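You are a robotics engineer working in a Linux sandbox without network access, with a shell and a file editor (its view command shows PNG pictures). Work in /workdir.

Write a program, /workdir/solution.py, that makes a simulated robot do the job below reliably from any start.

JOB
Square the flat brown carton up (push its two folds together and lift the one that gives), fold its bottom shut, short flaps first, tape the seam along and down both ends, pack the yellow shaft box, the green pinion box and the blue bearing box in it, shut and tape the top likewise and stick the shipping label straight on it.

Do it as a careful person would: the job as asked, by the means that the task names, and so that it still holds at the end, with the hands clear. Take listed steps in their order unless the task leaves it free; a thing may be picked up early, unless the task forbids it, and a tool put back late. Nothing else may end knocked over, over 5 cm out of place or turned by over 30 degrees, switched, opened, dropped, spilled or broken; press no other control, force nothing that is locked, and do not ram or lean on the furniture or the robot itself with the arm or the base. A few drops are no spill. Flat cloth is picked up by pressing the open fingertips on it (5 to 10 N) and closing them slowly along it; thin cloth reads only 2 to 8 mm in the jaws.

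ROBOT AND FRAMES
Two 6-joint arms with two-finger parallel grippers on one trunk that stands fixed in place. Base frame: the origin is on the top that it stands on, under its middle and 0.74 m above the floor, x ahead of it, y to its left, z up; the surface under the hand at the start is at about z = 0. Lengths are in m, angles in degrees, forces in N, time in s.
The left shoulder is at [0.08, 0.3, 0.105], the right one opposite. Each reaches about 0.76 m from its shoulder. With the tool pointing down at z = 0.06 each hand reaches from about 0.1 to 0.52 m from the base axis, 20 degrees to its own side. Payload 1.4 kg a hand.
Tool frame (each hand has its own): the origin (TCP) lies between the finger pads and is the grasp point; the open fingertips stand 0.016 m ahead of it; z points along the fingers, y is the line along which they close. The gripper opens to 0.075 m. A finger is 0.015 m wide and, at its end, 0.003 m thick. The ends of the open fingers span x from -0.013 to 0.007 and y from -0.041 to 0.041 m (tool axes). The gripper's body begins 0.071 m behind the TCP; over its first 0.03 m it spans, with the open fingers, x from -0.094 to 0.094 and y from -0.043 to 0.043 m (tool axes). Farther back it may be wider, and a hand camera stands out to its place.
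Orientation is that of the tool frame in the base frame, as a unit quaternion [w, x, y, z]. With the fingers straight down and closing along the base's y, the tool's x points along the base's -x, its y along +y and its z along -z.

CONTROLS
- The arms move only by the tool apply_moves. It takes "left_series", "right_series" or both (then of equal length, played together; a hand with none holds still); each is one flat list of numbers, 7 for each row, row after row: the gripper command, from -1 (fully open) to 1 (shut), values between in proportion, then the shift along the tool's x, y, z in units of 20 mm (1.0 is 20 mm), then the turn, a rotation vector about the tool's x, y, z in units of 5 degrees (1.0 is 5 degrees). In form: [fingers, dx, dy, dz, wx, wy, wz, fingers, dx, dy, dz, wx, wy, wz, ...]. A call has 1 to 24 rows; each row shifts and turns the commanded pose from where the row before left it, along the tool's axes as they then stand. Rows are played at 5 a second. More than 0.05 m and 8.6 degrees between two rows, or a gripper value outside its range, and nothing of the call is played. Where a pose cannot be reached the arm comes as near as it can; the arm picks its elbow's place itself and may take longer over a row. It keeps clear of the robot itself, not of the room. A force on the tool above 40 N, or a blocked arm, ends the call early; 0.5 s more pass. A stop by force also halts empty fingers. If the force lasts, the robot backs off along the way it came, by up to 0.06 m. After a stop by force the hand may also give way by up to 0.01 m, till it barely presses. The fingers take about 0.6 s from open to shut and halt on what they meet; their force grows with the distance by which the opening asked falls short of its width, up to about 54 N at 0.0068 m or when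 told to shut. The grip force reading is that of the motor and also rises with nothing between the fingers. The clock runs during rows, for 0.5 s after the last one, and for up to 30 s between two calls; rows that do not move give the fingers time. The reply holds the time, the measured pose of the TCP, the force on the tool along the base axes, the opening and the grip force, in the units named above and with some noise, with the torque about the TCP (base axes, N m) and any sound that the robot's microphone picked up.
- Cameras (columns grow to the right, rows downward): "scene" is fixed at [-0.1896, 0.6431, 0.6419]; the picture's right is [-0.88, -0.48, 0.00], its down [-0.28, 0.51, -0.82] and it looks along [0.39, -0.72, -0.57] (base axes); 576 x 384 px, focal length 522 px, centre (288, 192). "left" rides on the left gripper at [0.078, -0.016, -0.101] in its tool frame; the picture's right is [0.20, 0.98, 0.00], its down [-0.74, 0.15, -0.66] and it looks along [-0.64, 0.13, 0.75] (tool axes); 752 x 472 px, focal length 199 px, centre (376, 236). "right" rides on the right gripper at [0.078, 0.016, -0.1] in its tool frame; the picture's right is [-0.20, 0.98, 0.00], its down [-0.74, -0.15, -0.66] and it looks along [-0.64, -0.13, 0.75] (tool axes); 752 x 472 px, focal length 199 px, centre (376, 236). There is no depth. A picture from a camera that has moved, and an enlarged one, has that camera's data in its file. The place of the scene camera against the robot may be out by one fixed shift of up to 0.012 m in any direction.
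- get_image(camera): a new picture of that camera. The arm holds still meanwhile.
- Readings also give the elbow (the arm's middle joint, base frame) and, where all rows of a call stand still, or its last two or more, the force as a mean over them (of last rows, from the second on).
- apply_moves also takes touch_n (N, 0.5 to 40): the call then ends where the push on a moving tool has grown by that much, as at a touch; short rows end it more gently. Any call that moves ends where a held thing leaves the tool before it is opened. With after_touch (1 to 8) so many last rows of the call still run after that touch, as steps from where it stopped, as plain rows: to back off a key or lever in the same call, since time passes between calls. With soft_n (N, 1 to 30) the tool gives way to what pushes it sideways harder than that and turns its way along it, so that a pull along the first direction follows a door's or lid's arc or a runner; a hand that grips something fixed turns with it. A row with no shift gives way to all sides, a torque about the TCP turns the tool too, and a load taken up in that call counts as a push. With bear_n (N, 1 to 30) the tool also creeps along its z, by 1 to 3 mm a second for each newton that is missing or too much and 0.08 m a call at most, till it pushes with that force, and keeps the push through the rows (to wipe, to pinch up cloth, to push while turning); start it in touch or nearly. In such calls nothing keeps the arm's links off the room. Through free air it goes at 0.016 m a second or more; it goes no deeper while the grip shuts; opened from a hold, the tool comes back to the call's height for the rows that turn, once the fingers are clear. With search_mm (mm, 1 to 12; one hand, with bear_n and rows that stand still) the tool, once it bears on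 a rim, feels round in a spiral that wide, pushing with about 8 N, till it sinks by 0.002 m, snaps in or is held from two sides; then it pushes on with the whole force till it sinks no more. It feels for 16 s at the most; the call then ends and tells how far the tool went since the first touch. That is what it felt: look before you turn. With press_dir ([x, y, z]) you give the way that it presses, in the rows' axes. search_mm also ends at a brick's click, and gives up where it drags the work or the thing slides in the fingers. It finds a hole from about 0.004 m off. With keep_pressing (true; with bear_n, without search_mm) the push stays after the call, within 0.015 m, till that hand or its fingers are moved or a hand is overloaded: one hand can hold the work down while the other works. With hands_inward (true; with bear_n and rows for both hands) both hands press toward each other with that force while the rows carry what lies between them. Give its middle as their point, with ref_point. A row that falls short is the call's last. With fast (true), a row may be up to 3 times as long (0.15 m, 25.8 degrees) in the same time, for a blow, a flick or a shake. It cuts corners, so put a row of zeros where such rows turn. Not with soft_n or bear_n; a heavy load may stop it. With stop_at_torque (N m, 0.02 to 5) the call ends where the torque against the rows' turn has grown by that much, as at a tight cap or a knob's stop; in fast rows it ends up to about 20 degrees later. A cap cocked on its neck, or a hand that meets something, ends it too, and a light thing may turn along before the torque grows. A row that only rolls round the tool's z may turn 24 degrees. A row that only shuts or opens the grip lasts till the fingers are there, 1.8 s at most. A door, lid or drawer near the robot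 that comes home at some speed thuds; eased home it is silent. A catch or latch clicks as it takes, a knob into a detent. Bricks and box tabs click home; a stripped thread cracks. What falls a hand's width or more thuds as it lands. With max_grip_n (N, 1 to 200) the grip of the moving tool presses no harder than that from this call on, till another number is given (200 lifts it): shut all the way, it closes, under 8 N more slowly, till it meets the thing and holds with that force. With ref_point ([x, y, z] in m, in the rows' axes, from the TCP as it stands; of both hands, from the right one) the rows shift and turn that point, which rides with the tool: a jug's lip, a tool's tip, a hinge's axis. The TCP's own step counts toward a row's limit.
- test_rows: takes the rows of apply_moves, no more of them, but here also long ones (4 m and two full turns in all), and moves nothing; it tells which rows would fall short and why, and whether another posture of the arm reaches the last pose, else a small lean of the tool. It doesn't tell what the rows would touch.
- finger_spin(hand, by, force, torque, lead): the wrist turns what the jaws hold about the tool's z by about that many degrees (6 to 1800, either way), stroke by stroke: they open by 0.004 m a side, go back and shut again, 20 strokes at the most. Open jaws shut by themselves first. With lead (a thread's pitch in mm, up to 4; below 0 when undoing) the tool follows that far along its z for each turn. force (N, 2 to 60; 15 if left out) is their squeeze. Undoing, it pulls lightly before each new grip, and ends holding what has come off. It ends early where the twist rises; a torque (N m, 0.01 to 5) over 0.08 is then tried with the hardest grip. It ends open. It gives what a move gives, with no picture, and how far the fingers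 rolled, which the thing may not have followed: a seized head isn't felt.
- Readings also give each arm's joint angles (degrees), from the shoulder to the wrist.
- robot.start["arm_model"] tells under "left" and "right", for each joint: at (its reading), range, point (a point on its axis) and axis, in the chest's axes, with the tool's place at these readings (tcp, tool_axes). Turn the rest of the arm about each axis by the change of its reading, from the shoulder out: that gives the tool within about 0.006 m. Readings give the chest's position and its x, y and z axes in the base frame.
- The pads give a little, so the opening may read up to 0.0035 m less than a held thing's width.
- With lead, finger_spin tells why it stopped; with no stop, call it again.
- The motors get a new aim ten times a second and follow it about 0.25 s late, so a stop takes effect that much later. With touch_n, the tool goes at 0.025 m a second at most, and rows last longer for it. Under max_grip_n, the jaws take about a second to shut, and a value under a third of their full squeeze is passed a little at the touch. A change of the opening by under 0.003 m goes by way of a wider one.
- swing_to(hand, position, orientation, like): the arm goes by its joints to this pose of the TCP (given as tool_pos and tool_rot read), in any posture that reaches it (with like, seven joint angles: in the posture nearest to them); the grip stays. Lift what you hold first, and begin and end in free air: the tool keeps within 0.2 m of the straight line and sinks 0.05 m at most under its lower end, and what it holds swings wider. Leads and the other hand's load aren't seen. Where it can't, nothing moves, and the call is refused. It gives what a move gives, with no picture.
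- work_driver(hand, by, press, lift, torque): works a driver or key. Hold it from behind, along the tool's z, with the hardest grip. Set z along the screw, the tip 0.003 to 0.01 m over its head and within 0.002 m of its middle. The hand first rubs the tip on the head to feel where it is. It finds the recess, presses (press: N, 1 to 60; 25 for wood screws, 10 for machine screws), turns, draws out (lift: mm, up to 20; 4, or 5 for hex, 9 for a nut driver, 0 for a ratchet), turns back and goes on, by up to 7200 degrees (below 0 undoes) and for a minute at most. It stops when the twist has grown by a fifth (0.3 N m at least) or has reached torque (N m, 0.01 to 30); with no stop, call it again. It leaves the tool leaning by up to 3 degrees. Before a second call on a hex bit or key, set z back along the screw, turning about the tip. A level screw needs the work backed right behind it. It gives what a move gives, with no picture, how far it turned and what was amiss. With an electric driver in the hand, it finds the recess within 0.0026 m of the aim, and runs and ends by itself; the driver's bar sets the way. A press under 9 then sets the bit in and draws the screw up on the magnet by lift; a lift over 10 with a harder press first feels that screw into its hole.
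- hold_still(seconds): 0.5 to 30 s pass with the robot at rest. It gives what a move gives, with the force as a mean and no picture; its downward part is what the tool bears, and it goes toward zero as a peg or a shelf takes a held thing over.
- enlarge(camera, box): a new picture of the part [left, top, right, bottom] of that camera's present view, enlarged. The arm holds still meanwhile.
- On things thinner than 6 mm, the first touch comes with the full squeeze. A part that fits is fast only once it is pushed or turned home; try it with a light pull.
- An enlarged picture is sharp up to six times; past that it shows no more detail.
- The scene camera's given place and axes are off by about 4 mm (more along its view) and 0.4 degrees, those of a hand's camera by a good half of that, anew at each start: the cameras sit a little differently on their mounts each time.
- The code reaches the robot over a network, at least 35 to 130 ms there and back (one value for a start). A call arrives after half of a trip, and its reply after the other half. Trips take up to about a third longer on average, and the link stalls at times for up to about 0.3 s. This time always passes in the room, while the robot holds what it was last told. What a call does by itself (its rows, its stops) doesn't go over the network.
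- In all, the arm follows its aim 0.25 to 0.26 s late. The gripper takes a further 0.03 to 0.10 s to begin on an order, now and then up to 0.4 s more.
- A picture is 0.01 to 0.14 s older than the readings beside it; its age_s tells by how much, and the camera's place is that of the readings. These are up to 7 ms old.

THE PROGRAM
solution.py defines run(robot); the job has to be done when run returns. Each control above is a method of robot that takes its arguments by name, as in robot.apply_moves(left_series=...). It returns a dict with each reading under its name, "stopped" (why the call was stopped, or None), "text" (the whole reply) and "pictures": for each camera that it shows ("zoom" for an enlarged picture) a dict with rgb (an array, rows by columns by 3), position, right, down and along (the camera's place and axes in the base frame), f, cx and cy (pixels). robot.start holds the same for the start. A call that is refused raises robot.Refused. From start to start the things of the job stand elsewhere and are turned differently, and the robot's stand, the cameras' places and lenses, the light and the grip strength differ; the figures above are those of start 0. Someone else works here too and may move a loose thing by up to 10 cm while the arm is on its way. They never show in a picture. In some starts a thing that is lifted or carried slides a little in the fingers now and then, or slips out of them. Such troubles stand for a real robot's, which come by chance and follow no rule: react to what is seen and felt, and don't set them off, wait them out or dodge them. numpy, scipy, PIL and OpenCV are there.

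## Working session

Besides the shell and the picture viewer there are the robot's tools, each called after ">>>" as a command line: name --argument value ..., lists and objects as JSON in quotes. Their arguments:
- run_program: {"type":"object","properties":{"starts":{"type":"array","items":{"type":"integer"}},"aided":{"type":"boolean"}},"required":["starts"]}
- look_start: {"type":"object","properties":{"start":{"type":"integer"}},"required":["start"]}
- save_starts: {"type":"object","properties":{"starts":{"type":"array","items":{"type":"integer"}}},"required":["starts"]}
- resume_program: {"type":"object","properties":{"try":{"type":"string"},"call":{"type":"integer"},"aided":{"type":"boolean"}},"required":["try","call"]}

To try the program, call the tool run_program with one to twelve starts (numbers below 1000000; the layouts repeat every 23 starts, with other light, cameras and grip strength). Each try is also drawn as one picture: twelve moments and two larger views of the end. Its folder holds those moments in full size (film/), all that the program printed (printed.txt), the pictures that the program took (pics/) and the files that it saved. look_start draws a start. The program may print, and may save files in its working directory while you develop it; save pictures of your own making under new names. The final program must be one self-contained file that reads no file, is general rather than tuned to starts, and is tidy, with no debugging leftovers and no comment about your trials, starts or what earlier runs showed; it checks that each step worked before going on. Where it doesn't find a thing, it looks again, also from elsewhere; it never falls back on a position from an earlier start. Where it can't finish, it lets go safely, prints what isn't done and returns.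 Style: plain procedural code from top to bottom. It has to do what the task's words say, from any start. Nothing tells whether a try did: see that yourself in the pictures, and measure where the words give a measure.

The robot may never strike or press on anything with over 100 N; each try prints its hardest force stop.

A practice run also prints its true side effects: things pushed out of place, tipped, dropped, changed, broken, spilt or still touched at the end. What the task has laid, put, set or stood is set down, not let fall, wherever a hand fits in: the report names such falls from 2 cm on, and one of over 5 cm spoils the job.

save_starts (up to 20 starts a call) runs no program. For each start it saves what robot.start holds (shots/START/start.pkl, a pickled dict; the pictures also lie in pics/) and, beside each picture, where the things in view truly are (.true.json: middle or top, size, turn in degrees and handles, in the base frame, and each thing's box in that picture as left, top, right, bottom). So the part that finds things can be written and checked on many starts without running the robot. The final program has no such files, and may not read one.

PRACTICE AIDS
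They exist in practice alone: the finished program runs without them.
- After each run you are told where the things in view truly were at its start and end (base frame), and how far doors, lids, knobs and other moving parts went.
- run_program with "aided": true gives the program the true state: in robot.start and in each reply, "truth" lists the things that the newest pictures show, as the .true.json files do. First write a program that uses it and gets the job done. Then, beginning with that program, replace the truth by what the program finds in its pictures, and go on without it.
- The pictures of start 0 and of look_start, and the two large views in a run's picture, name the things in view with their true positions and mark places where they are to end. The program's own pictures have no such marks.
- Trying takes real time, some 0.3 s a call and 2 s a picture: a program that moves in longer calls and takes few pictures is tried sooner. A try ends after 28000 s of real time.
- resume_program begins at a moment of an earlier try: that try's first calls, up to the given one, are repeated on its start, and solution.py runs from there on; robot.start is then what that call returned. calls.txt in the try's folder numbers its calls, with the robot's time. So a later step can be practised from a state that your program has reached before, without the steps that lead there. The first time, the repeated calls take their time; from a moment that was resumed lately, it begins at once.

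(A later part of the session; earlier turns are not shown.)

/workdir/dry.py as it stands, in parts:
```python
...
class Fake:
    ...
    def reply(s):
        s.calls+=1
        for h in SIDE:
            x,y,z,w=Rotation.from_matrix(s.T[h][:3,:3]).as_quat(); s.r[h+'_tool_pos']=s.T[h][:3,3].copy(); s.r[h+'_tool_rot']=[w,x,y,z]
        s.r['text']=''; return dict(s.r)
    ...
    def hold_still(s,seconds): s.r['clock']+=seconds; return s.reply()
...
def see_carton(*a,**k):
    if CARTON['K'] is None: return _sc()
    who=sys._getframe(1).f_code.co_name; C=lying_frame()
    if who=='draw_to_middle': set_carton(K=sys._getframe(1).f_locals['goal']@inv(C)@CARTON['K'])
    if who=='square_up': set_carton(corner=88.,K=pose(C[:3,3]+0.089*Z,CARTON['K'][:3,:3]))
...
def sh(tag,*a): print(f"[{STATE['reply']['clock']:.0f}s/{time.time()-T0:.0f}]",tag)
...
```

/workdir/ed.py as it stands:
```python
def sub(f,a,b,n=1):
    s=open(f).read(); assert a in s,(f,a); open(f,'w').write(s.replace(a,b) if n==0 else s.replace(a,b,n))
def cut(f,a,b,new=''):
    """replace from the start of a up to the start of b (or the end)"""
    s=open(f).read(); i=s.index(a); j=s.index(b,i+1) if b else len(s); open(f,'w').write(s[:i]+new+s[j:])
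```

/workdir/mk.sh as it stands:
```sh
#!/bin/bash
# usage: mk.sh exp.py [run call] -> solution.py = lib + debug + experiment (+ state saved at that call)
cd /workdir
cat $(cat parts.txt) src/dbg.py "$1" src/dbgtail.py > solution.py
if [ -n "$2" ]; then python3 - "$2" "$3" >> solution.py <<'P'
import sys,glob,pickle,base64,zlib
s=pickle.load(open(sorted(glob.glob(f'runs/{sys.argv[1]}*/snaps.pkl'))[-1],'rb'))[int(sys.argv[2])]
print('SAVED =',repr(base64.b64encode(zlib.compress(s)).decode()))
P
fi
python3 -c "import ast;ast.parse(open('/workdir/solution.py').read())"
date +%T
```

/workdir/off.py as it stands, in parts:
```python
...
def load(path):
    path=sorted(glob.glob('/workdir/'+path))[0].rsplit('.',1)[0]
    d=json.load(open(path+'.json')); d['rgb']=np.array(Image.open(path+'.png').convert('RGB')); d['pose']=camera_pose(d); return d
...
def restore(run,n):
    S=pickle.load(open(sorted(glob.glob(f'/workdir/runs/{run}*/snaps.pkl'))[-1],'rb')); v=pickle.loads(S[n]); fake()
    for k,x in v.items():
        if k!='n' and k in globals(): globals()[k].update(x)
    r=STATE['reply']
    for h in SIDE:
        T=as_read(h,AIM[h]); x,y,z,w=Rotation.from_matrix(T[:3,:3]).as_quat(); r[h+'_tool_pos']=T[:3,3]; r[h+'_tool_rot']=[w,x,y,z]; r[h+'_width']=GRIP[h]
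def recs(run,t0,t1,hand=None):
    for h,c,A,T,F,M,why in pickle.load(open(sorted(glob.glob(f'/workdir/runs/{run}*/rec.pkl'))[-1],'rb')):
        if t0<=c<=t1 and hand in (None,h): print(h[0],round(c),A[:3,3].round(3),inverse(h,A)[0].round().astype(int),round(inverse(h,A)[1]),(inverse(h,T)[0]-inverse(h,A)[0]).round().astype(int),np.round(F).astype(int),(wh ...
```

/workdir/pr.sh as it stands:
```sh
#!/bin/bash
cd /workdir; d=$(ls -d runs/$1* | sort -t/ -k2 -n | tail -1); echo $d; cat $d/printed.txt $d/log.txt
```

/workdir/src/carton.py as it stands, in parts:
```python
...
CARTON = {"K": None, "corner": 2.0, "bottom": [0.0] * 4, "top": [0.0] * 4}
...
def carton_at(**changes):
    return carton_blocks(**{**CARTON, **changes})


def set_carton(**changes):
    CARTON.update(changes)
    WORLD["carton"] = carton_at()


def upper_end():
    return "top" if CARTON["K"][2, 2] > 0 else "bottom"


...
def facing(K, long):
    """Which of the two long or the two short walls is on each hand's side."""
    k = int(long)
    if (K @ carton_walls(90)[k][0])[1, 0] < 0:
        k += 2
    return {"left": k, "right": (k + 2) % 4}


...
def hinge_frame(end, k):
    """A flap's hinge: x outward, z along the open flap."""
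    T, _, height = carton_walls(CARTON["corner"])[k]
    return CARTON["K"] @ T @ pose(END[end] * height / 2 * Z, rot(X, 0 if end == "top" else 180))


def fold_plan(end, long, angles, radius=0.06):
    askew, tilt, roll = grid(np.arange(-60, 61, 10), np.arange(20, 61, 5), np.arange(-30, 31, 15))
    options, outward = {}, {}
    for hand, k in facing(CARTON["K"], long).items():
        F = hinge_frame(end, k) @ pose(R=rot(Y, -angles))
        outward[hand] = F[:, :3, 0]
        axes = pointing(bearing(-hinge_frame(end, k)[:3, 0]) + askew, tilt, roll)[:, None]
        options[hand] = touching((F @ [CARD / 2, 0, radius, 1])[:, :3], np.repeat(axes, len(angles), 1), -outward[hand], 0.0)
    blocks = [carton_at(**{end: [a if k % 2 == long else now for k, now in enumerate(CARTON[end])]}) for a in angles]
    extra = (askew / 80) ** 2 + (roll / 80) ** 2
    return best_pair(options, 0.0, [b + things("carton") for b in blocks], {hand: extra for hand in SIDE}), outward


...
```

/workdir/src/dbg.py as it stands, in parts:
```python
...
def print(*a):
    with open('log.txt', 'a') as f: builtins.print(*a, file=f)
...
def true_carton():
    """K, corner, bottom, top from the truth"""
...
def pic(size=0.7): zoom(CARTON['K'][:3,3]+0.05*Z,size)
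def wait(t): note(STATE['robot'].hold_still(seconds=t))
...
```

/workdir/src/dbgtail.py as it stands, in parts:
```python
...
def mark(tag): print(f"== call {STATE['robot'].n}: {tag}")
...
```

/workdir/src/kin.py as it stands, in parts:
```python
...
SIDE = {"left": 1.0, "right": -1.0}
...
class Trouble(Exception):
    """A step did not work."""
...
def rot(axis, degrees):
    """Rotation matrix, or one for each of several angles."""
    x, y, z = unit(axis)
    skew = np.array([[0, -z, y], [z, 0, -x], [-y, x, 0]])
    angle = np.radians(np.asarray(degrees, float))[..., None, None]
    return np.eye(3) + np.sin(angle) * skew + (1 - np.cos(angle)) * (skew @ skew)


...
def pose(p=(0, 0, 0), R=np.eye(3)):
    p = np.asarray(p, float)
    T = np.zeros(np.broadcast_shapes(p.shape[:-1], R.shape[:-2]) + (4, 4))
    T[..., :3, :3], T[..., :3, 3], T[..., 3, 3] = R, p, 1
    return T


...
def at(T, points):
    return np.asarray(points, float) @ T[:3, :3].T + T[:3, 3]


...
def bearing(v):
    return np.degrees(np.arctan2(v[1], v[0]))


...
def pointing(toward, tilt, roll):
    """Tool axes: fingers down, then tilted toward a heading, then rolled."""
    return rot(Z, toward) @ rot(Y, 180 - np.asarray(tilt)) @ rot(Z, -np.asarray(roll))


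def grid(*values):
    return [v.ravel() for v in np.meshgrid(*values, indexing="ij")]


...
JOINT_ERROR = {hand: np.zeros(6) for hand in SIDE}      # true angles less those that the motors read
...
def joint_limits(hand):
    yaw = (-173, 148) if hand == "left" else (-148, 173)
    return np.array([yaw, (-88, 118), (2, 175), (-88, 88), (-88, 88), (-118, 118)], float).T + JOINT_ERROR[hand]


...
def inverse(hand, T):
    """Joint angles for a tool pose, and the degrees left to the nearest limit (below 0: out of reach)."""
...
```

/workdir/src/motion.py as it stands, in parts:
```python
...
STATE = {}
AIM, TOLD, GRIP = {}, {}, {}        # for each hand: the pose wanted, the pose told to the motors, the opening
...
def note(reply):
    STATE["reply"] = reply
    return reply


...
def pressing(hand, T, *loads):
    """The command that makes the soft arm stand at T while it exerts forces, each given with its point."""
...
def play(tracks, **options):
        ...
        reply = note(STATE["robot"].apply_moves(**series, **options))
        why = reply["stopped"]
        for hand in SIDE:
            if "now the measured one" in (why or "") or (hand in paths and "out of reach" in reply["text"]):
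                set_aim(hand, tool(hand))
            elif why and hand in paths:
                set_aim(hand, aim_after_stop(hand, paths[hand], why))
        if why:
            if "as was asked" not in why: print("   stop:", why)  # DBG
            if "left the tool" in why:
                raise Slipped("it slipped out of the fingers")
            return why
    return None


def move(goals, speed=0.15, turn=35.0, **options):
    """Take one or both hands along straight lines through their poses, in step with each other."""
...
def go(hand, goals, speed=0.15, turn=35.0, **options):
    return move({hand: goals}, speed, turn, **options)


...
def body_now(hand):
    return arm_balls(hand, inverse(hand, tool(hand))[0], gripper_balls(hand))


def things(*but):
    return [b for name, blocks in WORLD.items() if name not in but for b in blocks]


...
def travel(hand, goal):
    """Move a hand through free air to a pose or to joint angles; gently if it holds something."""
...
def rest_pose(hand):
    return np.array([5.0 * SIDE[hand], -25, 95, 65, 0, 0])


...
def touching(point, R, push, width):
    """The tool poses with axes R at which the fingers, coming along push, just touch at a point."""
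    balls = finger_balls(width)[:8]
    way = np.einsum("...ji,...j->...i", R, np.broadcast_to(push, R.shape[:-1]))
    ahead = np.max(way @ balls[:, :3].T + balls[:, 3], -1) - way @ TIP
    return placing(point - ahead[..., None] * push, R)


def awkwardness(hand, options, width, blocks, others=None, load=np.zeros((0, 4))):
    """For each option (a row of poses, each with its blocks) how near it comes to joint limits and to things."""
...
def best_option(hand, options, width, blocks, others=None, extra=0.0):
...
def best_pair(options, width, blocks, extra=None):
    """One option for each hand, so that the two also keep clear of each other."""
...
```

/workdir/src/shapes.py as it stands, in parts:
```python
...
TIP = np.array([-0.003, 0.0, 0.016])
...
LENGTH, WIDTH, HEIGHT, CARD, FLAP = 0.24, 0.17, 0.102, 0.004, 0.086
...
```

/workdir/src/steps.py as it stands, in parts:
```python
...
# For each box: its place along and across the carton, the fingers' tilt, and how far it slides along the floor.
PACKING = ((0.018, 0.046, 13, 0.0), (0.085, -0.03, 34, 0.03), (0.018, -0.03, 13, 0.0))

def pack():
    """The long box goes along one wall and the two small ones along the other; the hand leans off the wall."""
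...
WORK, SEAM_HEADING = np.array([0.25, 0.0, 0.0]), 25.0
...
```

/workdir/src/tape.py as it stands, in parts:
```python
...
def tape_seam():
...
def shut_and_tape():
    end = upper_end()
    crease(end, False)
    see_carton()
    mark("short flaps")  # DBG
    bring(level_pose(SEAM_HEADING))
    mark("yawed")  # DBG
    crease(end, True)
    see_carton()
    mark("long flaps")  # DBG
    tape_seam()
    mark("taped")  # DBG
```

```bash
cd /workdir && ./pr.sh | sed 's/ b\[[^]]*\]//' | cut -c1-200
```

```text
runs/050_start5
   pair 2529 1942 cost 1.26 0.58 room 0.182
[314s/24] squeeze: l[0.203 0.078 0.143] e[7 6 2] 4d F[-5 10 1] r[0.298 -0.068 0.136] e[15 -7 -4] 4d F[7 -9 0] | K[0.25 0.008 0.136] yaw34 up-z~0 c89 t[-0,1,1,2?]
[318s/31] half: l[0.252 0.087 0.213] e[-1 12 -13] 5d F[-3 5 -2] r[0.296 -0.082 0.188] e[4 -8 -13] 3d F[-1 -6 -2] | K[0.27 0.004 0.199] yaw-72 up-x~44 c89 t[-0,1,1,2?]
[321s/38] carried: l[0.307 0.09 0.123] e[5 15 -10] 5d F[2 7 0] r[0.301 -0.087 0.126] e[2 -5 -3] 1d F[1 -8 1] | K[0.299 0.003 0.127] yaw-88 up-x~1 c89 t[1,1,1,2?]
[323s/41] brought: | K[0.297 0.004 0.124] yaw-88 up-x~1 c89 t[1,1,1,2?]
== call 181: lying
   pair 2035 2896 cost 1.56 0.59 room 0.184
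[331s/55] squeeze: l[0.289 0.089 0.13 ] e[8 9 -5] 4d F[-1 7 1] r[0.268 -0.087 0.121] e[3 -7 -3] 1d F[0 -9 0] | K[0.298 0.003 0.123] yaw-89 up-x~1 c89 t[1,1,1,2?]
[334s/62] half: l[0.252 0.087 0.143] e[2 6 -7] 4d F[2 8 1] r[0.274 -0.088 0.165] e[7 -7 -9] 2d F[-1 -6 0] | K[0.273 0.003 0.139] yaw-163 up+z~45 c89 t[1,1,1,2?]
[338s/69] carried: l[0.218 0.079 0.06 ] e[-8 3 -3] 2d F[-2 11 -2] r[0.286 -0.083 0.083] e[4 -11 -5] 2d F[2 -10 1] | K[0.247 -0.002 0.055] yaw-155 up+z~1 c89 t[1,1,1,2?]
[339s/73] brought: | K[0.246 -0.003 0.053] yaw-155 up+z~0 c89 t[1,1,1,2?]
== call 187: upright
   pick yellow shaft box 0.53
[360s/115] low: r[0.24 0.046 0.032] e[-3 -1 -2] 1d F[0 1 0] w0.0351 | K[0.246 -0.003 0.053] yaw-155 up+z~0 c89 t[1,1,1,2?]
   set yellow shaft box [0.243 0.046 0.029] {'centre': [0.242, 0.045, 0.024], 'yaw': -155.0, 'tilt': 0}
   pick green pinion box 0.66
[380s/155] low: r[0.307 -0.008 0.031] e[-2 0 -1] 0d F[0 1 1] w0.0525 | K[0.246 -0.003 0.053] yaw-155 up+z~0 c89 t[1,1,1,-0]
   set green pinion box [0.336 0.006 0.027] {'centre': [0.336, 0.003, 0.022], 'yaw': -154.0, 'tilt': 0}
   pick blue bearing box 0.72
[399s/192] low: r[0.275 -0.023 0.028] e[-1 0 -3] 0d F[0 1 0] w0.0516 | K[0.246 -0.003 0.053] yaw-155 up+z~0 c89 t[1,1,1,-0?]
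   set blue bearing box [ 0.276 -0.023  0.022] {'centre': [0.277, -0.025, 0.016], 'yaw': 25.0, 'tilt': 5}
== call 218: packed
   pair 472 332 cost 1.20 0.21 room 0.036
clipped left [0.397 0.077 0.182] [-24.  27.  58.  94. -40. -90.] -1.1
   settle left 0.027 5.8
   TEXT 409 left hand out of reach, approached as far as the arm can: row 1 (row 1: joint 4 at its end (1 is at the shoulder); short by 0.022 m and 5.0 degrees)
   TEXT 413 left hand out of reach, approached as far as the arm can: row 4 (row 4: joint 4 at its end (1 is at the shoulder); short by 0.007 m and 1.0 degrees)
[417s/224] creased: l[0.359 0.053 0.17 ] e[0 0 0] 0d F[1 -1 0] r[0.131 -0.059 0.17 ] e[0 0 0] 0d F[0 -1 -1] | K[0.247 -0.003 0.052] yaw-155 up+z~0 c89 t[1,1,1,-0]
   stop: stopped in row 7 (right hand): the force on the tool passed its limit at 47 N (the readings are from after the stop); the commanded pose is now the measured one
[419s/228] free: l[0.368 0.036 0.119] e[0 0 0] 0d F[0 0 -1] r[0.124 -0.058 0.107] e[0 0 0] 0d F[-1 -1 2] | K[0.255 0.002 0.052] yaw-158 up+z~0 c89 t[13,1,22,-0]
== call 227: short flaps
== call 227: yawed
   pair 302 267 cost 0.10 0.16 room 0.034
   settle left 0.016 5.8
   settle right 0.008 3.5
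   stop: stopped in row 12 (left hand): the force on the tool passed its limit at 42 N (the readings are from after the stop); the commanded pose is now the measured one
[435s/259] creased: l[0.226 0.069 0.165] e[2 -5 2] 2d F[-1 0 1] r[0.337 -0.07 0.139] e[-2 2 1] 1d F[0 -1 0] | K[0.277 -0.002 0.052] yaw-146 up+z~0 c89 t[7,2,20,1]
   stop: stopped in row 4 (left hand): the force on the tool passed its limit at 47 N (the readings are from after the stop); the commanded pose is now the measured one
[436s/262] free: l[0.224 0.075 0.157] e[0 0 0] 0d F[0 1 1] r[0.344 -0.07 0.141] e[0 0 0] 0d F[-1 0 0] | K[0.278 -0.002 0.052] yaw-146 up+z~0 c89 t[7,1,20,1]
== call 234: long flaps
   settle right 0.011 3.6
   settle left 0.027 2.7
   stop: stopped in row 17 (left hand): the arm was blocked; the commanded pose is now the measured one
== call 245: gun ready
   option right 162 cost 2.03 margin 58 room -0.005
   settle right 0.015 1.7
   stop: stopped in row 6 (right hand): the force on the tool passed its limit at 40 N (the readings are from after the stop); the commanded pose is now the measured one
[468s/331] hold: r[0.359 0.052 0.175] e[0 0 0] 0d F[2 0 1] | K[0.288 0. 0.052] yaw-146 up+z~0 c89 t[7,-2,23,1]
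   stop: stopped in row 17 (left hand): the arm was blocked; the commanded pose is now the measured one
#249 d[17 22 -32] a81 err[-2 8 -2] K[2 -1] 1 
#250 d[3 4 -8] a77 err[-2 7 -3] K[3 -1] 1 
#251 d[7 1 -6] a77 err[-3 7 -2] K[3 -1] 1 
#252 d[12 4 -9] a78 err[-6 7 -1] K[5 0] -0 rip
#253 d[15 6 -15] a79 err[-6 7 -2] K[7 1] -1 rip
#254 d[14 3 -10] a78 err[-5 7 -2] K[7 1] -1 
#255 d[15 2 -10] a78 err[-6 7 -2] K[7 0] -1 
#256 d[-13 2 -6] a75 err[-5 6 -2] K[7 0] -1 
#257 d[-14 30 -45] a76 err[-5 7 -0] K[7 1] -1 
#258 d[-38 36 -46] a75 err[-6 6 1] K[17 -2] -4 
   option right 65 cost 0.54 margin 25 room 0.023
   settle right 0.016 3.0
   TEXT 493 the right forearm leant on something, up to 4 N
   settle right 0.012 2.8
[497s/417] hold: r[0.362 -0.038 0.172] e[17 44 122] 26d F[-2 -2 32] | K[0.347 0.012 0.052] yaw-156 up+z~0 c89 t[6,2,48,1]
#263 d[-97 56 -35] a52 err[-8 4 6] K[22 -5] -7 
#264 d[-89 43 -0] a37 err[-6 3 6] K[46 -43] -27 
#265 d[-29 4 -10] a39 err[-6 2 5] K[46 -43] -27 snap
#266 d[-30 4 13] a32 err[-4 2 5] K[46 -43] -27 
#267 d[-46 6 28] a26 err[-6 1 6] K[46 -42] -27 
#268 d[-45 5 52] a22 err[-5 1 7] K[46 -42] -27 
#269 d[-44 5 58] a18 err[-3 2 7] K[46 -42] -27 
#270 d[-45 3 88] a17 err[-3 2 11] K[46 -42] -27 
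#271 d[-44 0 114] a17 err[-3 2 13] K[46 -42] -27 
#272 d[-46 -7 97] a33 err[-1 4 11] K[46 -42] -27 
#273 d[-41 -10 90] a45 err[-2 5 10] K[46 -42] -27 
#274 d[-36 -14 87] a53 err[-1 6 10] K[46 -42] -27 
#275 d[-27 -24 88] a62 err[-0 8 11] K[46 -43] -27 
#276 d[-36 -17 17] a63 err[-6 -2 3] K[46 -42] -27 
#277 d[-19 -8 1] a56 err[-4 -3 2] K[46 -42] -27 
   settle right 0.034 5.8
   settle right 0.010 10.9
== call 286: taped
== call 287: end
```

```bash
cd /workdir && cat > /tmp/a.py <<'E'
exec(open('/workdir/off.py').read())
st=pickle.load(open('/workdir/shots/5/start.pkl','rb'))
print([ (j['range']) for j in st['arm_model']['left']['joints']] if 'joints' in st['arm_model']['left'] else st['arm_model']['left'])
restore('050',218); recs('050',400,417,'left')
Q=[]
for f in glob.glob('/workdir/runs/0[45]*/rec.pkl'):
    for h,c,A,T,F,M,why in pickle.load(open(f,'rb')): Q.append(inverse(h,T)[0]-JOINT_ERROR[h])
Q=np.sort(Q,0); print(Q[:3].round(1)); print(Q[-6:].round(1))
E
python3 /tmp/a.py; grep -h "joints allow" runs/*/log.txt | head -3
```

```text
{'at': [0.4, 25.73, 0.0, 73.99, 81.15, 89.61, 0.38], 'range': [[-148.0, 173.0], [-88.0, 118.0], [0.0, 0.0], [2.0, 175.0], [-88.0, 88.0], [2.0, 178.0], [-118.0, 118.0]], 'point': [[0.06, 0.3, -0.0409], [0.08, 0.2998, 0.0], [0.08, 0.2998, 0.0], [0.1946, 0.299, 0.2379], [0.4462, 0.2973, 0.2556], [0.4846, 0.297, 0.181], [0.4446, 0.2971, 0.1463]], 'axis': [[0.0, 0.0, -1.0], [0.007, 1.0, 0.0], [0.0, 0.0, 0.0], [0.007, 1.0, 0.0], [0.007, 1.0, 0.0], [0.9999, -0.007, -0.0153], [0.0153, 0.0068, 0.9999]], 'slides': [False, False, False, False, False, False, False], 'tcp': [0.3986, 0.2962, 0.016], 'tool_axes': [[-0.9999, 0.0004, 0.0153], [0.0003, 1.0, -0.0068], [-0.0153, -0.0068, -0.9999]]}
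l 408 [0.403 0.074 0.182] [-24  27  58  93 -40 -90] 1 [ 0  1 -2 -5  0  1] [4 0 1] 
l 409 [0.425 0.064 0.184] [-24  28  58  87 -40 -89] 6 [0 0 0 0 0 0] [-1 -1 -1] 
l 413 [0.364 0.064 0.181] [-28  20  69  88 -41 -84] 5 [0 0 0 0 0 0] [ 1 -1  1] 
[[-114.2  -83.6   35.8 -132.2  -84.4 -144.7]
 [-102.9  -81.2   46.   -81.5  -83.9 -116.4]
 [-101.8  -80.8   46.3  -73.6  -82.4 -114.5]]
[[ 97.2  51.8 165.6  83.9  84.7 110.7]
 [ 97.3  51.8 167.3  84.2  85.  111.2]
 [ 97.3  51.8 168.6  84.9  85.8 111.2]
 [103.7  51.9 169.2  85.8  86.2 111.3]
 [104.   53.3 173.2  86.4  86.4 111.6]
 [104.1  53.4 174.   87.2  89.6 111.9]]
left joints allow a turn about the tool's z of: [160.0, -70.0]
```

```bash
cd /workdir && python3 - <<'E'
from ed import *
sub('src/kin.py','''    return np.array([yaw, (-88, 118), (2, 175), (-88, 88), (-88, 88), (-118, 118)], float).T + JOINT_ERROR[hand]''','''    low, high = np.array([yaw, (-88, 118), (2, 175), (-88, 88), (-88, 88), (-118, 118)], float).T
    return low + np.maximum(JOINT_ERROR[hand], 0), high + np.minimum(JOINT_ERROR[hand], 0)''')
sub('src/motion.py','''        if why:
            if "as was''','''        why = why or ("out of reach" if "out of reach" in reply["text"] else None)
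        if why:
            if "as was''')
cut('src/carton.py','def fold_plan',None,'''def fold_plan(end, long, angles, radius=0.072):
    """Both hands' poses before two opposite flaps and on them at some angles."""
    askew, tilt, raising, roll = grid(np.arange(-90, 91, 10), np.arange(20, 61, 5), (0, 12), np.arange(-45, 46, 15))
    angles = np.array([angles[0], *angles])
    options, outward = {}, {}
    for hand, k in facing(CARTON["K"], long).items():
        F = hinge_frame(end, k) @ pose(R=rot(Y, -angles))
        F[0] = F[0] @ pose(0.025 * X)
        outward[hand] = F[:, :3, 0]
        axes = pointing((bearing(-hinge_frame(end, k)[:3, 0]) + askew)[:, None], tilt[:, None] - np.outer(raising, angles / 135), roll[:, None])
        options[hand] = touching((F @ [CARD / 2, 0, radius, 1])[:, :3], axes, -outward[hand], 0.0)
    blocks = [carton_at(**{end: [a if k % 2 == long else now for k, now in enumerate(CARTON[end])]}) for a in angles]
    extra = (askew / 100) ** 2 + (roll / 100) ** 2
    return best_pair(options, 0.0, [b + things("carton") for b in blocks], dict.fromkeys(SIDE, extra)), outward


def crease(end, long):
    """Bend two opposite flaps in together: the short ones so far that they spring back to level."""
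    angles = np.arange(0.0, 91 if long else 136, 15)
    tracks, outward = fold_plan(end, long, angles)
    pushes = np.interp(angles, (0, 30, 90), (1, 4, 4.5))[:, None]
    for hand in SIDE:
        GRIP[hand] = 0.0
        travel(hand, tracks[hand][0])
    if move({hand: [pressing(hand, T, (at(T, TIP), push)) for T, push in zip(tracks[hand][1:], -pushes * outward[hand][1:])] for hand in SIDE}, 0.08):
        raise Trouble("a hand met something at the flaps")
    note(STATE["robot"].hold_still(seconds=4))
    sh("creased")  # DBG
    move({hand: tracks[hand][-2:(1 if long else 3):-1] for hand in SIDE}, 0.12)
    sh("free")  # DBG
    set_carton(**{end: [(50 if long else 85) if k % 2 == long else now for k, now in enumerate(CARTON[end])]})
''')
E
cat > exp/e25.py <<'E'
def run(robot):
    crease('top', False); see_carton(); mark("short flaps"); pic(0.5)
    assert min(CARTON['top'][::2])>70
    crease('top', True); see_carton(); mark("long flaps"); pic(0.5)
    assert min(CARTON['top'][1::2])>40
    tape_seam(); mark('taped'); pic(0.5)
E
./mk.sh exp/e25.py 050 218; python3 dry.py 5 | grep -v "^\["
```

```text
02:01:03
   pair 1828 1480 cost 1.13 0.22 room 0.027
== call 223: short flaps
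   pair 1082 871 cost 0.15 0.19 room 0.031
== call 229: long flaps
   settle left 0.035 7.6
== call 240: gun ready
   option right 162 cost 1.21 margin 56 room 0.001
   option right 130 cost 0.49 margin 29 room 0.022
   settle left 0.023 8.5
   settle left 0.018 3.3
== call 278: taped
== call 279: end
5 clock 124 calls 58 cpu 4
```

>>> resume_program --try "050_start5" --call 218 --aided true

```text
start 5: the program ran to its end; ended at 432 s after 10 calls; force stops 1, the hardest at 49 N; side effects: spares carton back top is still touched; spares carton front top is still touched; picture: runs/051_start5/film.png
truly, at the start (base frame, m): flat brown carton middle [0.316, 0.24, 0.002], turned 101.0 degrees; yellow shaft box middle [0.191, 0.015, 0.017], turned -5.0 degrees; flat brown carton inside top [0.359, 0.249, 0.089], turned 101.0 degrees; green pinion box middle [0.181, -0.083, 0.015], turned -57.0 degrees; blue bearing box middle [0.326, -0.017, 0.01], turned 109.0 degrees; shipping label middle [0.085, 0.606, 0.075], turned 89.0 degrees; flat brown carton front bottom flap middle [0.408, 0.258, 0.002], turned to 0.0 degrees (shut 90.0, open 0.0); flat brown carton left bottom flap middle [0.411, 0.223, 0.009], turned to 0.0 degrees (shut 90.0, open 0.0); flat brown carton left wall middle [0.322, 0.206, 0.009], turned to 2.0 degrees (shut 90.0, open 0.0); flat brown carton back bottom flap middle [0.374, 0.425, 0.012], turned to 0.0 degrees (shut 90.0, open 0.0); flat brown carton back wall middle [0.282, 0.407, 0.012], turned to 178.0 degrees (shut 90.0, open 0.0); flat brown carton front top flap middle [0.224, 0.222, 0.002], turned to 0.0 degrees (shut 90.0, open 0.0); flat brown carton left top flap middle [0.234, 0.188, 0.009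], turned to 0.0 degrees (shut 90.0, open 0.0); flat brown carton back top flap middle [0.19, 0.388, 0.012], turned to 0.0 degrees (shut 90.0, open 0.0); red tape gun middle [0.264, 0.67, 0.029], turned -90.0 degrees
truly, at the end (base frame, m): flat brown carton middle [0.332, -0.085, 0.052], turned -140.0 degrees; yellow shaft box middle [0.26, 0.027, 0.024], turned -140.0 degrees; shipping label middle [0.085, 0.606, 0.075], turned 89.0 degrees; flat brown carton front top flap middle [0.329, -0.081, 0.146], turned to 7.3 degrees (shut 90.0, open 0.0); flat brown carton back top flap middle [0.224, 0.045, 0.146], turned to 7.0 degrees (shut 90.0, open 0.0); flat brown carton left top flap middle [0.338, 0.033, 0.109], turned to 77.2 degrees (shut 90.0, open 0.0); flat brown carton back wall middle [0.221, 0.049, 0.052], turned to 90.1 degrees (shut 90.0, open 0.0); flat brown carton right top flap middle [0.215, -0.069, 0.108], turned to 77.6 degrees (shut 90.0, open 0.0); flat brown carton left wall middle [0.37, 0.06, 0.052], turned to 89.9 degrees (shut 90.0, open 0.0); flat brown carton right wall middle [0.183, -0.096, 0.052], turned to 89.9 degrees (shut 90.0, open 0.0); leaflet middle [-0.141, 0.305, 0.133], turned 99.0 degrees
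truly, parts that move: flat brown carton front bottom flap turns from 90 (shut) to 0 (open) degrees: 0 at the start, 0 to 90.2 on the way, 90.1 at the end; flat brown carton left bottom flap turns from 90 (shut) to 0 (open) degrees: 0 at the start, 0 to 90 on the way, 89.8 at the end; flat brown carton left wall turns from 90 (shut) to 0 (open) degrees: 2 at the start, 2 to 89.9 on the way, 89.9 at the end; flat brown carton back bottom flap turns from 90 (shut) to 0 (open) degrees: 0 at the start, 0 to 90.1 on the way, 90 at the end; flat brown carton back wall turns from 90 (shut) to 0 (open) degrees: 178 at the start, 90.1 to 178 on the way, 90.1 at the end; flat brown carton front top flap turns from 90 (shut) to 0 (open) degrees: 0 at the start, 0 to 7.3 on the way, 7.3 at the end; flat brown carton left top flap turns from 90 (shut) to 0 (open) degrees: 0 at the start, 0 to 131.4 on the way, 77.2 at the end; flat brown carton back top flap turns from 90 (shut) to 0 (open) degrees: 0 at the start, 0 to 7 on the way, 7 at the end
```

```bash
cd /workdir && ./pr.sh | sed 's/ b\[[^]]*\]//' | cut -c1-200
```

```text
runs/051_start5
   pair 1828 1480 cost 1.13 0.22 room 0.027
[420s/216] creased: l[0.309 0.025 0.059] e[-8 -12 13] 3d F[-3 -1 3] r[0.191 -0.031 0.058] e[21 21 23] 8d F[3 1 5] | K[0.246 -0.003 0.053] yaw-155 up+z~0 c89 t[132,1,131,-0?]
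[422s/221] free: l[0.316 0.028 0.155] e[2 0 1] 1d F[-4 0 -3] r[0.179 -0.033 0.144] e[-2 1 -7] 1d F[1 -1 -1] | K[0.246 -0.003 0.053] yaw-155 up+z~0 c89 t[78,1,77,-0?]
== call 223: short flaps
   pair 1208 871 cost 0.14 0.19 room 0.029
   stop: stopped in row 13 (left hand): the force on the tool passed its limit at 49 N (the readings are from after the stop); the commanded pose is now the measured one
Traceback (most recent call last):
  File "solution.py", line 1334, in run
    try: _run(robot)
  File "solution.py", line 1308, in run
    crease('top', True); see_carton(); mark("long flaps"); pic(0.5)
  File "solution.py", line 813, in crease
    raise Trouble("a hand met something at the flaps")
<run_path>.Trouble: a hand met something at the flaps

== call 228: end
```

```bash
cd /workdir && grep -h "fold 135\|held\|free\|wait" runs/031*/log.txt runs/032*/log.txt | sed 's/: l.*|/:/' | cut -c1-140; cat > exp/e25.py <<'E'
def run(robot):
    angles = np.arange(0.0, 136, 15); set_carton(top=[0]*4)
    tracks, outward = fold_plan('top', False, angles)
    pushes = np.interp(angles, (0, 30, 90), (1, 4, 4.5))[:, None]
    P={hand: [pressing(hand, T, (at(T, TIP), push)) for T, push in zip(tracks[hand][1:], -pushes * outward[hand][1:])] for hand in SIDE}
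    for t in (0.5,10,10,20):
        move({h:[tracks[h][6]]+P[h][7:] for h in SIDE},0.1); wait(t)
        move({h:tracks[h][-2:4:-1] for h in SIDE},0.12); sh(f'{t}',[])
        if min(true_carton()['top'][::2])>86: break
    wait(5); sh('w',[]); see_carton(); mark('short flaps')
    assert min(CARTON['top'][::2])>84
    crease('top', True); see_carton(); mark("long flaps"); pic(0.5)
    assert min(CARTON['top'][1::2])>40
    tape_seam(); mark('taped'); pic(0.5)
E
./mk.sh exp/e25.py 051 223
```

```text
[157s/172] fold 135.0: K[0.265 0.004 0.136] yaw87 up-z~0 c92 b[149,-0,148,-0] t[-0,2,1,-1]
[162s/180] free: | K[0.264 0.005 0.137] yaw87 up-z~0 c92 b[83,-0,81,-0] t[-0,2,1,-0]
[168s/193] held: K[0.273 0.005 0.136] yaw87 up-z~0 c92 b[147,-0,144,-0] t[-0,7,1,-6]
[171s/200] free: | K[0.268 0.007 0.137] yaw87 up-z~0 c92 b[87,-0,85,-0] t[-0,2,1,-0]
[185s/225] held: K[0.277 0.006 0.136] yaw87 up-z~0 c92 b[146,-0,144,-0] t[-0,8,1,-6]
[188s/232] free: | K[0.27 0.008 0.137] yaw87 up-z~0 c91 b[88,-0,86,-0] t[-0,2,1,-0]
[212s/277] held: K[0.279 0.008 0.136] yaw87 up-z~0 c91 b[147,-0,143,-0] t[-0,7,1,-6]
[215s/284] free: | K[0.272 0.009 0.137] yaw88 up-z~0 c90 b[88,-0,87,-0] t[-0,2,1,-0]
[226s/297] wait: | K[0.272 0.009 0.137] yaw88 up-z~0 c90 b[88,-0,87,-0] t[-0,2,1,-0]
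[206s/132] free: K[0.247 0.014 0.137] yaw30 up-z~0 c89 b[88,48,88,52] t[-0,-1,1,2]
02:06:27
```

>>> resume_program --try "051_start5" --call 223 --aided true

```text
start 5: the program ran to its end; ended at 487 s after 13 calls; force stops 0; side effects: none; picture: runs/052_start5/film.png
truly, at the start (base frame, m): flat brown carton middle [0.316, 0.24, 0.002], turned 101.0 degrees; yellow shaft box middle [0.191, 0.015, 0.017], turned -5.0 degrees; flat brown carton inside top [0.359, 0.249, 0.089], turned 101.0 degrees; green pinion box middle [0.181, -0.083, 0.015], turned -57.0 degrees; blue bearing box middle [0.326, -0.017, 0.01], turned 109.0 degrees; shipping label middle [0.085, 0.606, 0.075], turned 89.0 degrees; flat brown carton front bottom flap middle [0.408, 0.258, 0.002], turned to 0.0 degrees (shut 90.0, open 0.0); flat brown carton left bottom flap middle [0.411, 0.223, 0.009], turned to 0.0 degrees (shut 90.0, open 0.0); flat brown carton left wall middle [0.322, 0.206, 0.009], turned to 2.0 degrees (shut 90.0, open 0.0); flat brown carton back bottom flap middle [0.374, 0.425, 0.012], turned to 0.0 degrees (shut 90.0, open 0.0); flat brown carton back wall middle [0.282, 0.407, 0.012], turned to 178.0 degrees (shut 90.0, open 0.0); flat brown carton front top flap middle [0.224, 0.222, 0.002], turned to 0.0 degrees (shut 90.0, open 0.0); flat brown carton left top flap middle [0.234, 0.188, 0.009], turned to 0.0 degrees (shut 90.0, open 0.0); flat brown carton back top flap middle [0.19, 0.388, 0.012], turned to 0.0 degrees (shut 90.0, open 0.0); red tape gun middle [0.264, 0.67, 0.029], turned -90.0 degrees
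truly, at the end (base frame, m): flat brown carton middle [0.284, -0.082, 0.052], turned -155.0 degrees; yellow shaft box middle [0.241, 0.044, 0.024], turned -155.0 degrees; shipping label middle [0.085, 0.606, 0.075], turned 89.0 degrees; flat brown carton right top flap middle [0.174, -0.037, 0.107], turned to 79.9 degrees (shut 90.0, open 0.0); flat brown carton left top flap middle [0.318, 0.03, 0.107], turned to 79.8 degrees (shut 90.0, open 0.0); flat brown carton right wall middle [0.135, -0.055, 0.052], turned to 89.2 degrees (shut 90.0, open 0.0); flat brown carton back top flap middle [0.208, 0.075, 0.146], turned to -0.0 degrees (shut 90.0, open 0.0); flat brown carton front top flap middle [0.283, -0.081, 0.146], turned to 1.0 degrees (shut 90.0, open 0.0); flat brown carton left wall middle [0.356, 0.048, 0.052], turned to 89.2 degrees (shut 90.0, open 0.0); flat brown carton back wall middle [0.208, 0.075, 0.052], turned to 90.8 degrees (shut 90.0, open 0.0)
truly, parts that move: flat brown carton front bottom flap turns from 90 (shut) to 0 (open) degrees: 0 at the start, 0 to 90.2 on the way, 90 at the end; flat brown carton left bottom flap turns from 90 (shut) to 0 (open) degrees: 0 at the start, 0 to 89.9 on the way, 89.7 at the end; flat brown carton left wall turns from 90 (shut) to 0 (open) degrees: 2 at the start, 2 to 89.2 on the way, 89.2 at the end; flat brown carton back bottom flap turns from 90 (shut) to 0 (open) degrees: 0 at the start, 0 to 90 on the way, 90 at the end; flat brown carton back wall turns from 90 (shut) to 0 (open) degrees: 178 at the start, 90.8 to 178 on the way, 90.8 at the end; flat brown carton front top flap turns from 90 (shut) to 0 (open) degrees: 0 at the start, 0 to 1.1 on the way, 1 at the end; flat brown carton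 left top flap turns from 90 (shut) to 0 (open) degrees: 0 at the start, 0 to 131.5 on the way, 79.8 at the end; flat brown carton back top flap turns from 90 (shut) to 0 (open) degrees: 0 at the start, 0 to 0 on the way, -0 at the end
```

```bash
cd /workdir && ./pr.sh | sed 's/ b\[[^]]*\]//' | cut -c1-200
```

```text
runs/052_start5
   pair 1828 1480 cost 1.13 0.22 room 0.027
[428s/41] 0.5: | K[0.246 -0.003 0.052] yaw-155 up+z~0 c89 t[79,1,78,-0]
[443s/71] 10: | K[0.246 -0.003 0.052] yaw-155 up+z~0 c89 t[80,1,80,-0]
[457s/102] 10: | K[0.246 -0.003 0.052] yaw-155 up+z~0 c89 t[80,1,80,-0]
[482s/150] 20: | K[0.246 -0.004 0.052] yaw-155 up+z~0 c89 t[80,1,80,-0]
[487s/157] w: | K[0.246 -0.004 0.052] yaw-155 up+z~0 c89 t[80,1,80,-0]
== call 236: short flaps
Traceback (most recent call last):
  File "solution.py", line 1342, in run
    try: _run(robot)
  File "solution.py", line 1315, in run
    assert min(CARTON['top'][::2])>84
AssertionError

== call 236: end
```

```bash
cd /workdir
python3 - <<'E'
from ed import *
cut('src/carton.py','def fold_plan',None,'''def flaps_at(angles):
    """The blocks to keep clear of when some of the upper flaps, given by number, stand at other angles."""
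    end = upper_end()
    return carton_at(**{end: [angles.get(k, now) for k, now in enumerate(CARTON[end])]}) + things("carton")


def flap_options(k, angles, aside=0.0):
    """Ways to bend an upper flap with shut fingers: poses before it and on it, their cost, and the forces needed."""
    askew, tilt, raising, roll = grid(np.arange(-90, 91, 10), np.arange(20, 61, 5), (0, 15), np.arange(-45, 46, 15))
    hinge = hinge_frame(upper_end(), k)
    F = hinge @ pose(aside * Y, rot(Y, -angles))
    F[0] = F[0] @ pose(0.025 * X)
    axes = pointing((bearing(-hinge[:3, 0]) + askew)[:, None], tilt[:, None] - np.outer(raising, angles / 135), roll[:, None])
    pushes = -np.interp(angles, (0, 30, 90), (1, 4, 4.5))[:, None] * F[:, :3, 0]
    return touching((F @ [CARD / 2, 0, 0.072, 1])[:, :3], axes, -F[:, :3, 0], 0.0), (askew / 100) ** 2 + (roll / 100) ** 2, pushes


def sweep(first, last, count=10):
    return np.array([first, *np.linspace(first, last, count)])


def bend(tracks, pushes, seconds):
    for hand, track in tracks.items():
        GRIP[hand] = 0.0
        travel(hand, track[0])
    if move({hand: [pressing(hand, T, (at(T, TIP), push)) for T, push in zip(track, pushes[hand])][1:] for hand, track in tracks.items()}, 0.08):
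        raise Trouble("a hand met something at the flaps")
    note(STATE["robot"].hold_still(seconds=seconds))
    sh("bent")  # DBG


def crease_short_flaps():
    """Bend both in so far that they spring back to level.

    Over the packed boxes the far one can't go that far. It is held down until a long flap leans over it."""
    taper, packer = STATE["taper"], STATE["packer"]
    flaps, side = facing(CARTON["K"], False), facing(CARTON["K"], True)[packer]
    packed = upper_end() == "top"
    angles = {taper: sweep(0, 133 if packed else 148), packer: sweep(0, 148)}
    options, extra, pushes = {}, {}, {}
    for hand in SIDE:
        options[hand], extra[hand], pushes[hand] = flap_options(flaps[hand], angles[hand], 0.025 * SIDE[taper] * packed)
    if packed:
        extra[taper] = extra[taper] + awkwardness(taper, options[taper][:, -1:], 0.0, [flaps_at({side: 50, flaps[taper]: 140})])
    tracks = best_pair(options, 0.0, [flaps_at({flaps[taper]: a, flaps[packer]: b}) for a, b in zip(angles[taper], angles[packer])], extra)
    bend(tracks, pushes, 4)
    if packed:
        low = tracks[taper][-1]
        move({packer: tracks[packer][-2:3:-1], taper: [pressing(taper, low, (at(low, TIP), -9 * Z))] * 6}, 0.12)
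        set_carton(top=[{flaps[taper]: 133, flaps[packer]: 88}.get(k, 0) for k in range(4)])
        sh("held")  # DBG
        ways, cost, push = flap_options(side, sweep(0, 50, 4))
        track = best_option(packer, ways, 0.0, [flaps_at({side: a}) for a in sweep(0, 50, 4)], [body_now(taper)] * 5, cost)
        bend({packer: track}, {packer: push}, 3)
        go(packer, track[-2:0:-1])
        tracks = {taper: np.array([*tracks[taper], low])}
    move({hand: track[-2:3:-1] for hand, track in tracks.items()}, 0.12)
    sh("free")  # DBG
    set_carton(**{upper_end(): [28 * (packed and k == side) if k % 2 else 88 for k in range(4)]})


def crease_long_flaps():
    """Bend both down flat; they spring back half way."""
    flaps = facing(CARTON["K"], True)
    angles = {hand: sweep(min(CARTON[upper_end()][k], 25), 90, 7) for hand, k in flaps.items()}
    options, extra, pushes = {}, {}, {}
    for hand in SIDE:
        options[hand], extra[hand], pushes[hand] = flap_options(flaps[hand], angles[hand])
    tracks = best_pair(options, 0.0, [flaps_at({flaps["left"]: a, flaps["right"]: b}) for a, b in zip(angles["left"], angles["right"])], extra)
    bend(tracks, pushes, 4)
    move({hand: track[-2:1:-1] for hand, track in tracks.items()}, 0.12)
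    sh("free")  # DBG
    set_carton(**{upper_end(): [88, 50, 88, 50]})
''')
sub('src/tape.py','''    end = upper_end()
    crease(end, False)''','''    crease_short_flaps()''')
sub('src/tape.py','crease(end, True)','crease_long_flaps()')
sub('src/steps.py','(0.018, 0.046, 13, 0.0)','(0.035, 0.046, 13, 0.018)')
E
cat > exp/e25.py <<'E'
def run(robot):
    travel('left',rest_pose('left')); pack(); mark('packed')
    crease_short_flaps(); see_carton(); mark("short flaps"); pic(0.5)
    assert min(CARTON['top'][::2])>83
    crease_long_flaps(); see_carton(); mark("long flaps"); pic(0.5)
    assert min(CARTON['top'][1::2])>40
    tape_seam(); mark('taped'); pic(0.5)
E
./mk.sh exp/e25.py 050 187; python3 dry.py 5 | grep -v "^\["
```

```text
02:10:50
   pick yellow shaft box 0.5
   set yellow shaft box [0.259 0.053 0.029] {'centre': [0.191, 0.015, 0.017], 'yaw': -5.0, 'tilt': 0}
   pick green pinion box 0.66
   set green pinion box [0.336 0.006 0.027] {'centre': [0.181, -0.083, 0.015], 'yaw': -57.0, 'tilt': 0}
   pick blue bearing box 0.75
   set blue bearing box [ 0.275 -0.023  0.022] {'centre': [0.326, -0.017, 0.01], 'yaw': 109.0, 'tilt': 0}
== call 215: packed
   pair 2097 1327 cost 3.50 0.40 room 0.043
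   option right 857 cost 0.17 margin 32 room 0.027
== call 225: short flaps
   pair 1081 872 cost 0.12 0.19 room 0.028
== call 231: long flaps
   settle left 0.035 7.6
== call 242: gun ready
   option right 162 cost 1.21 margin 56 room 0.001
   option right 130 cost 0.49 margin 29 room 0.022
   settle left 0.023 8.5
   settle left 0.018 3.3
== call 280: taped
== call 281: end
5 clock 191 calls 91 cpu 6
```

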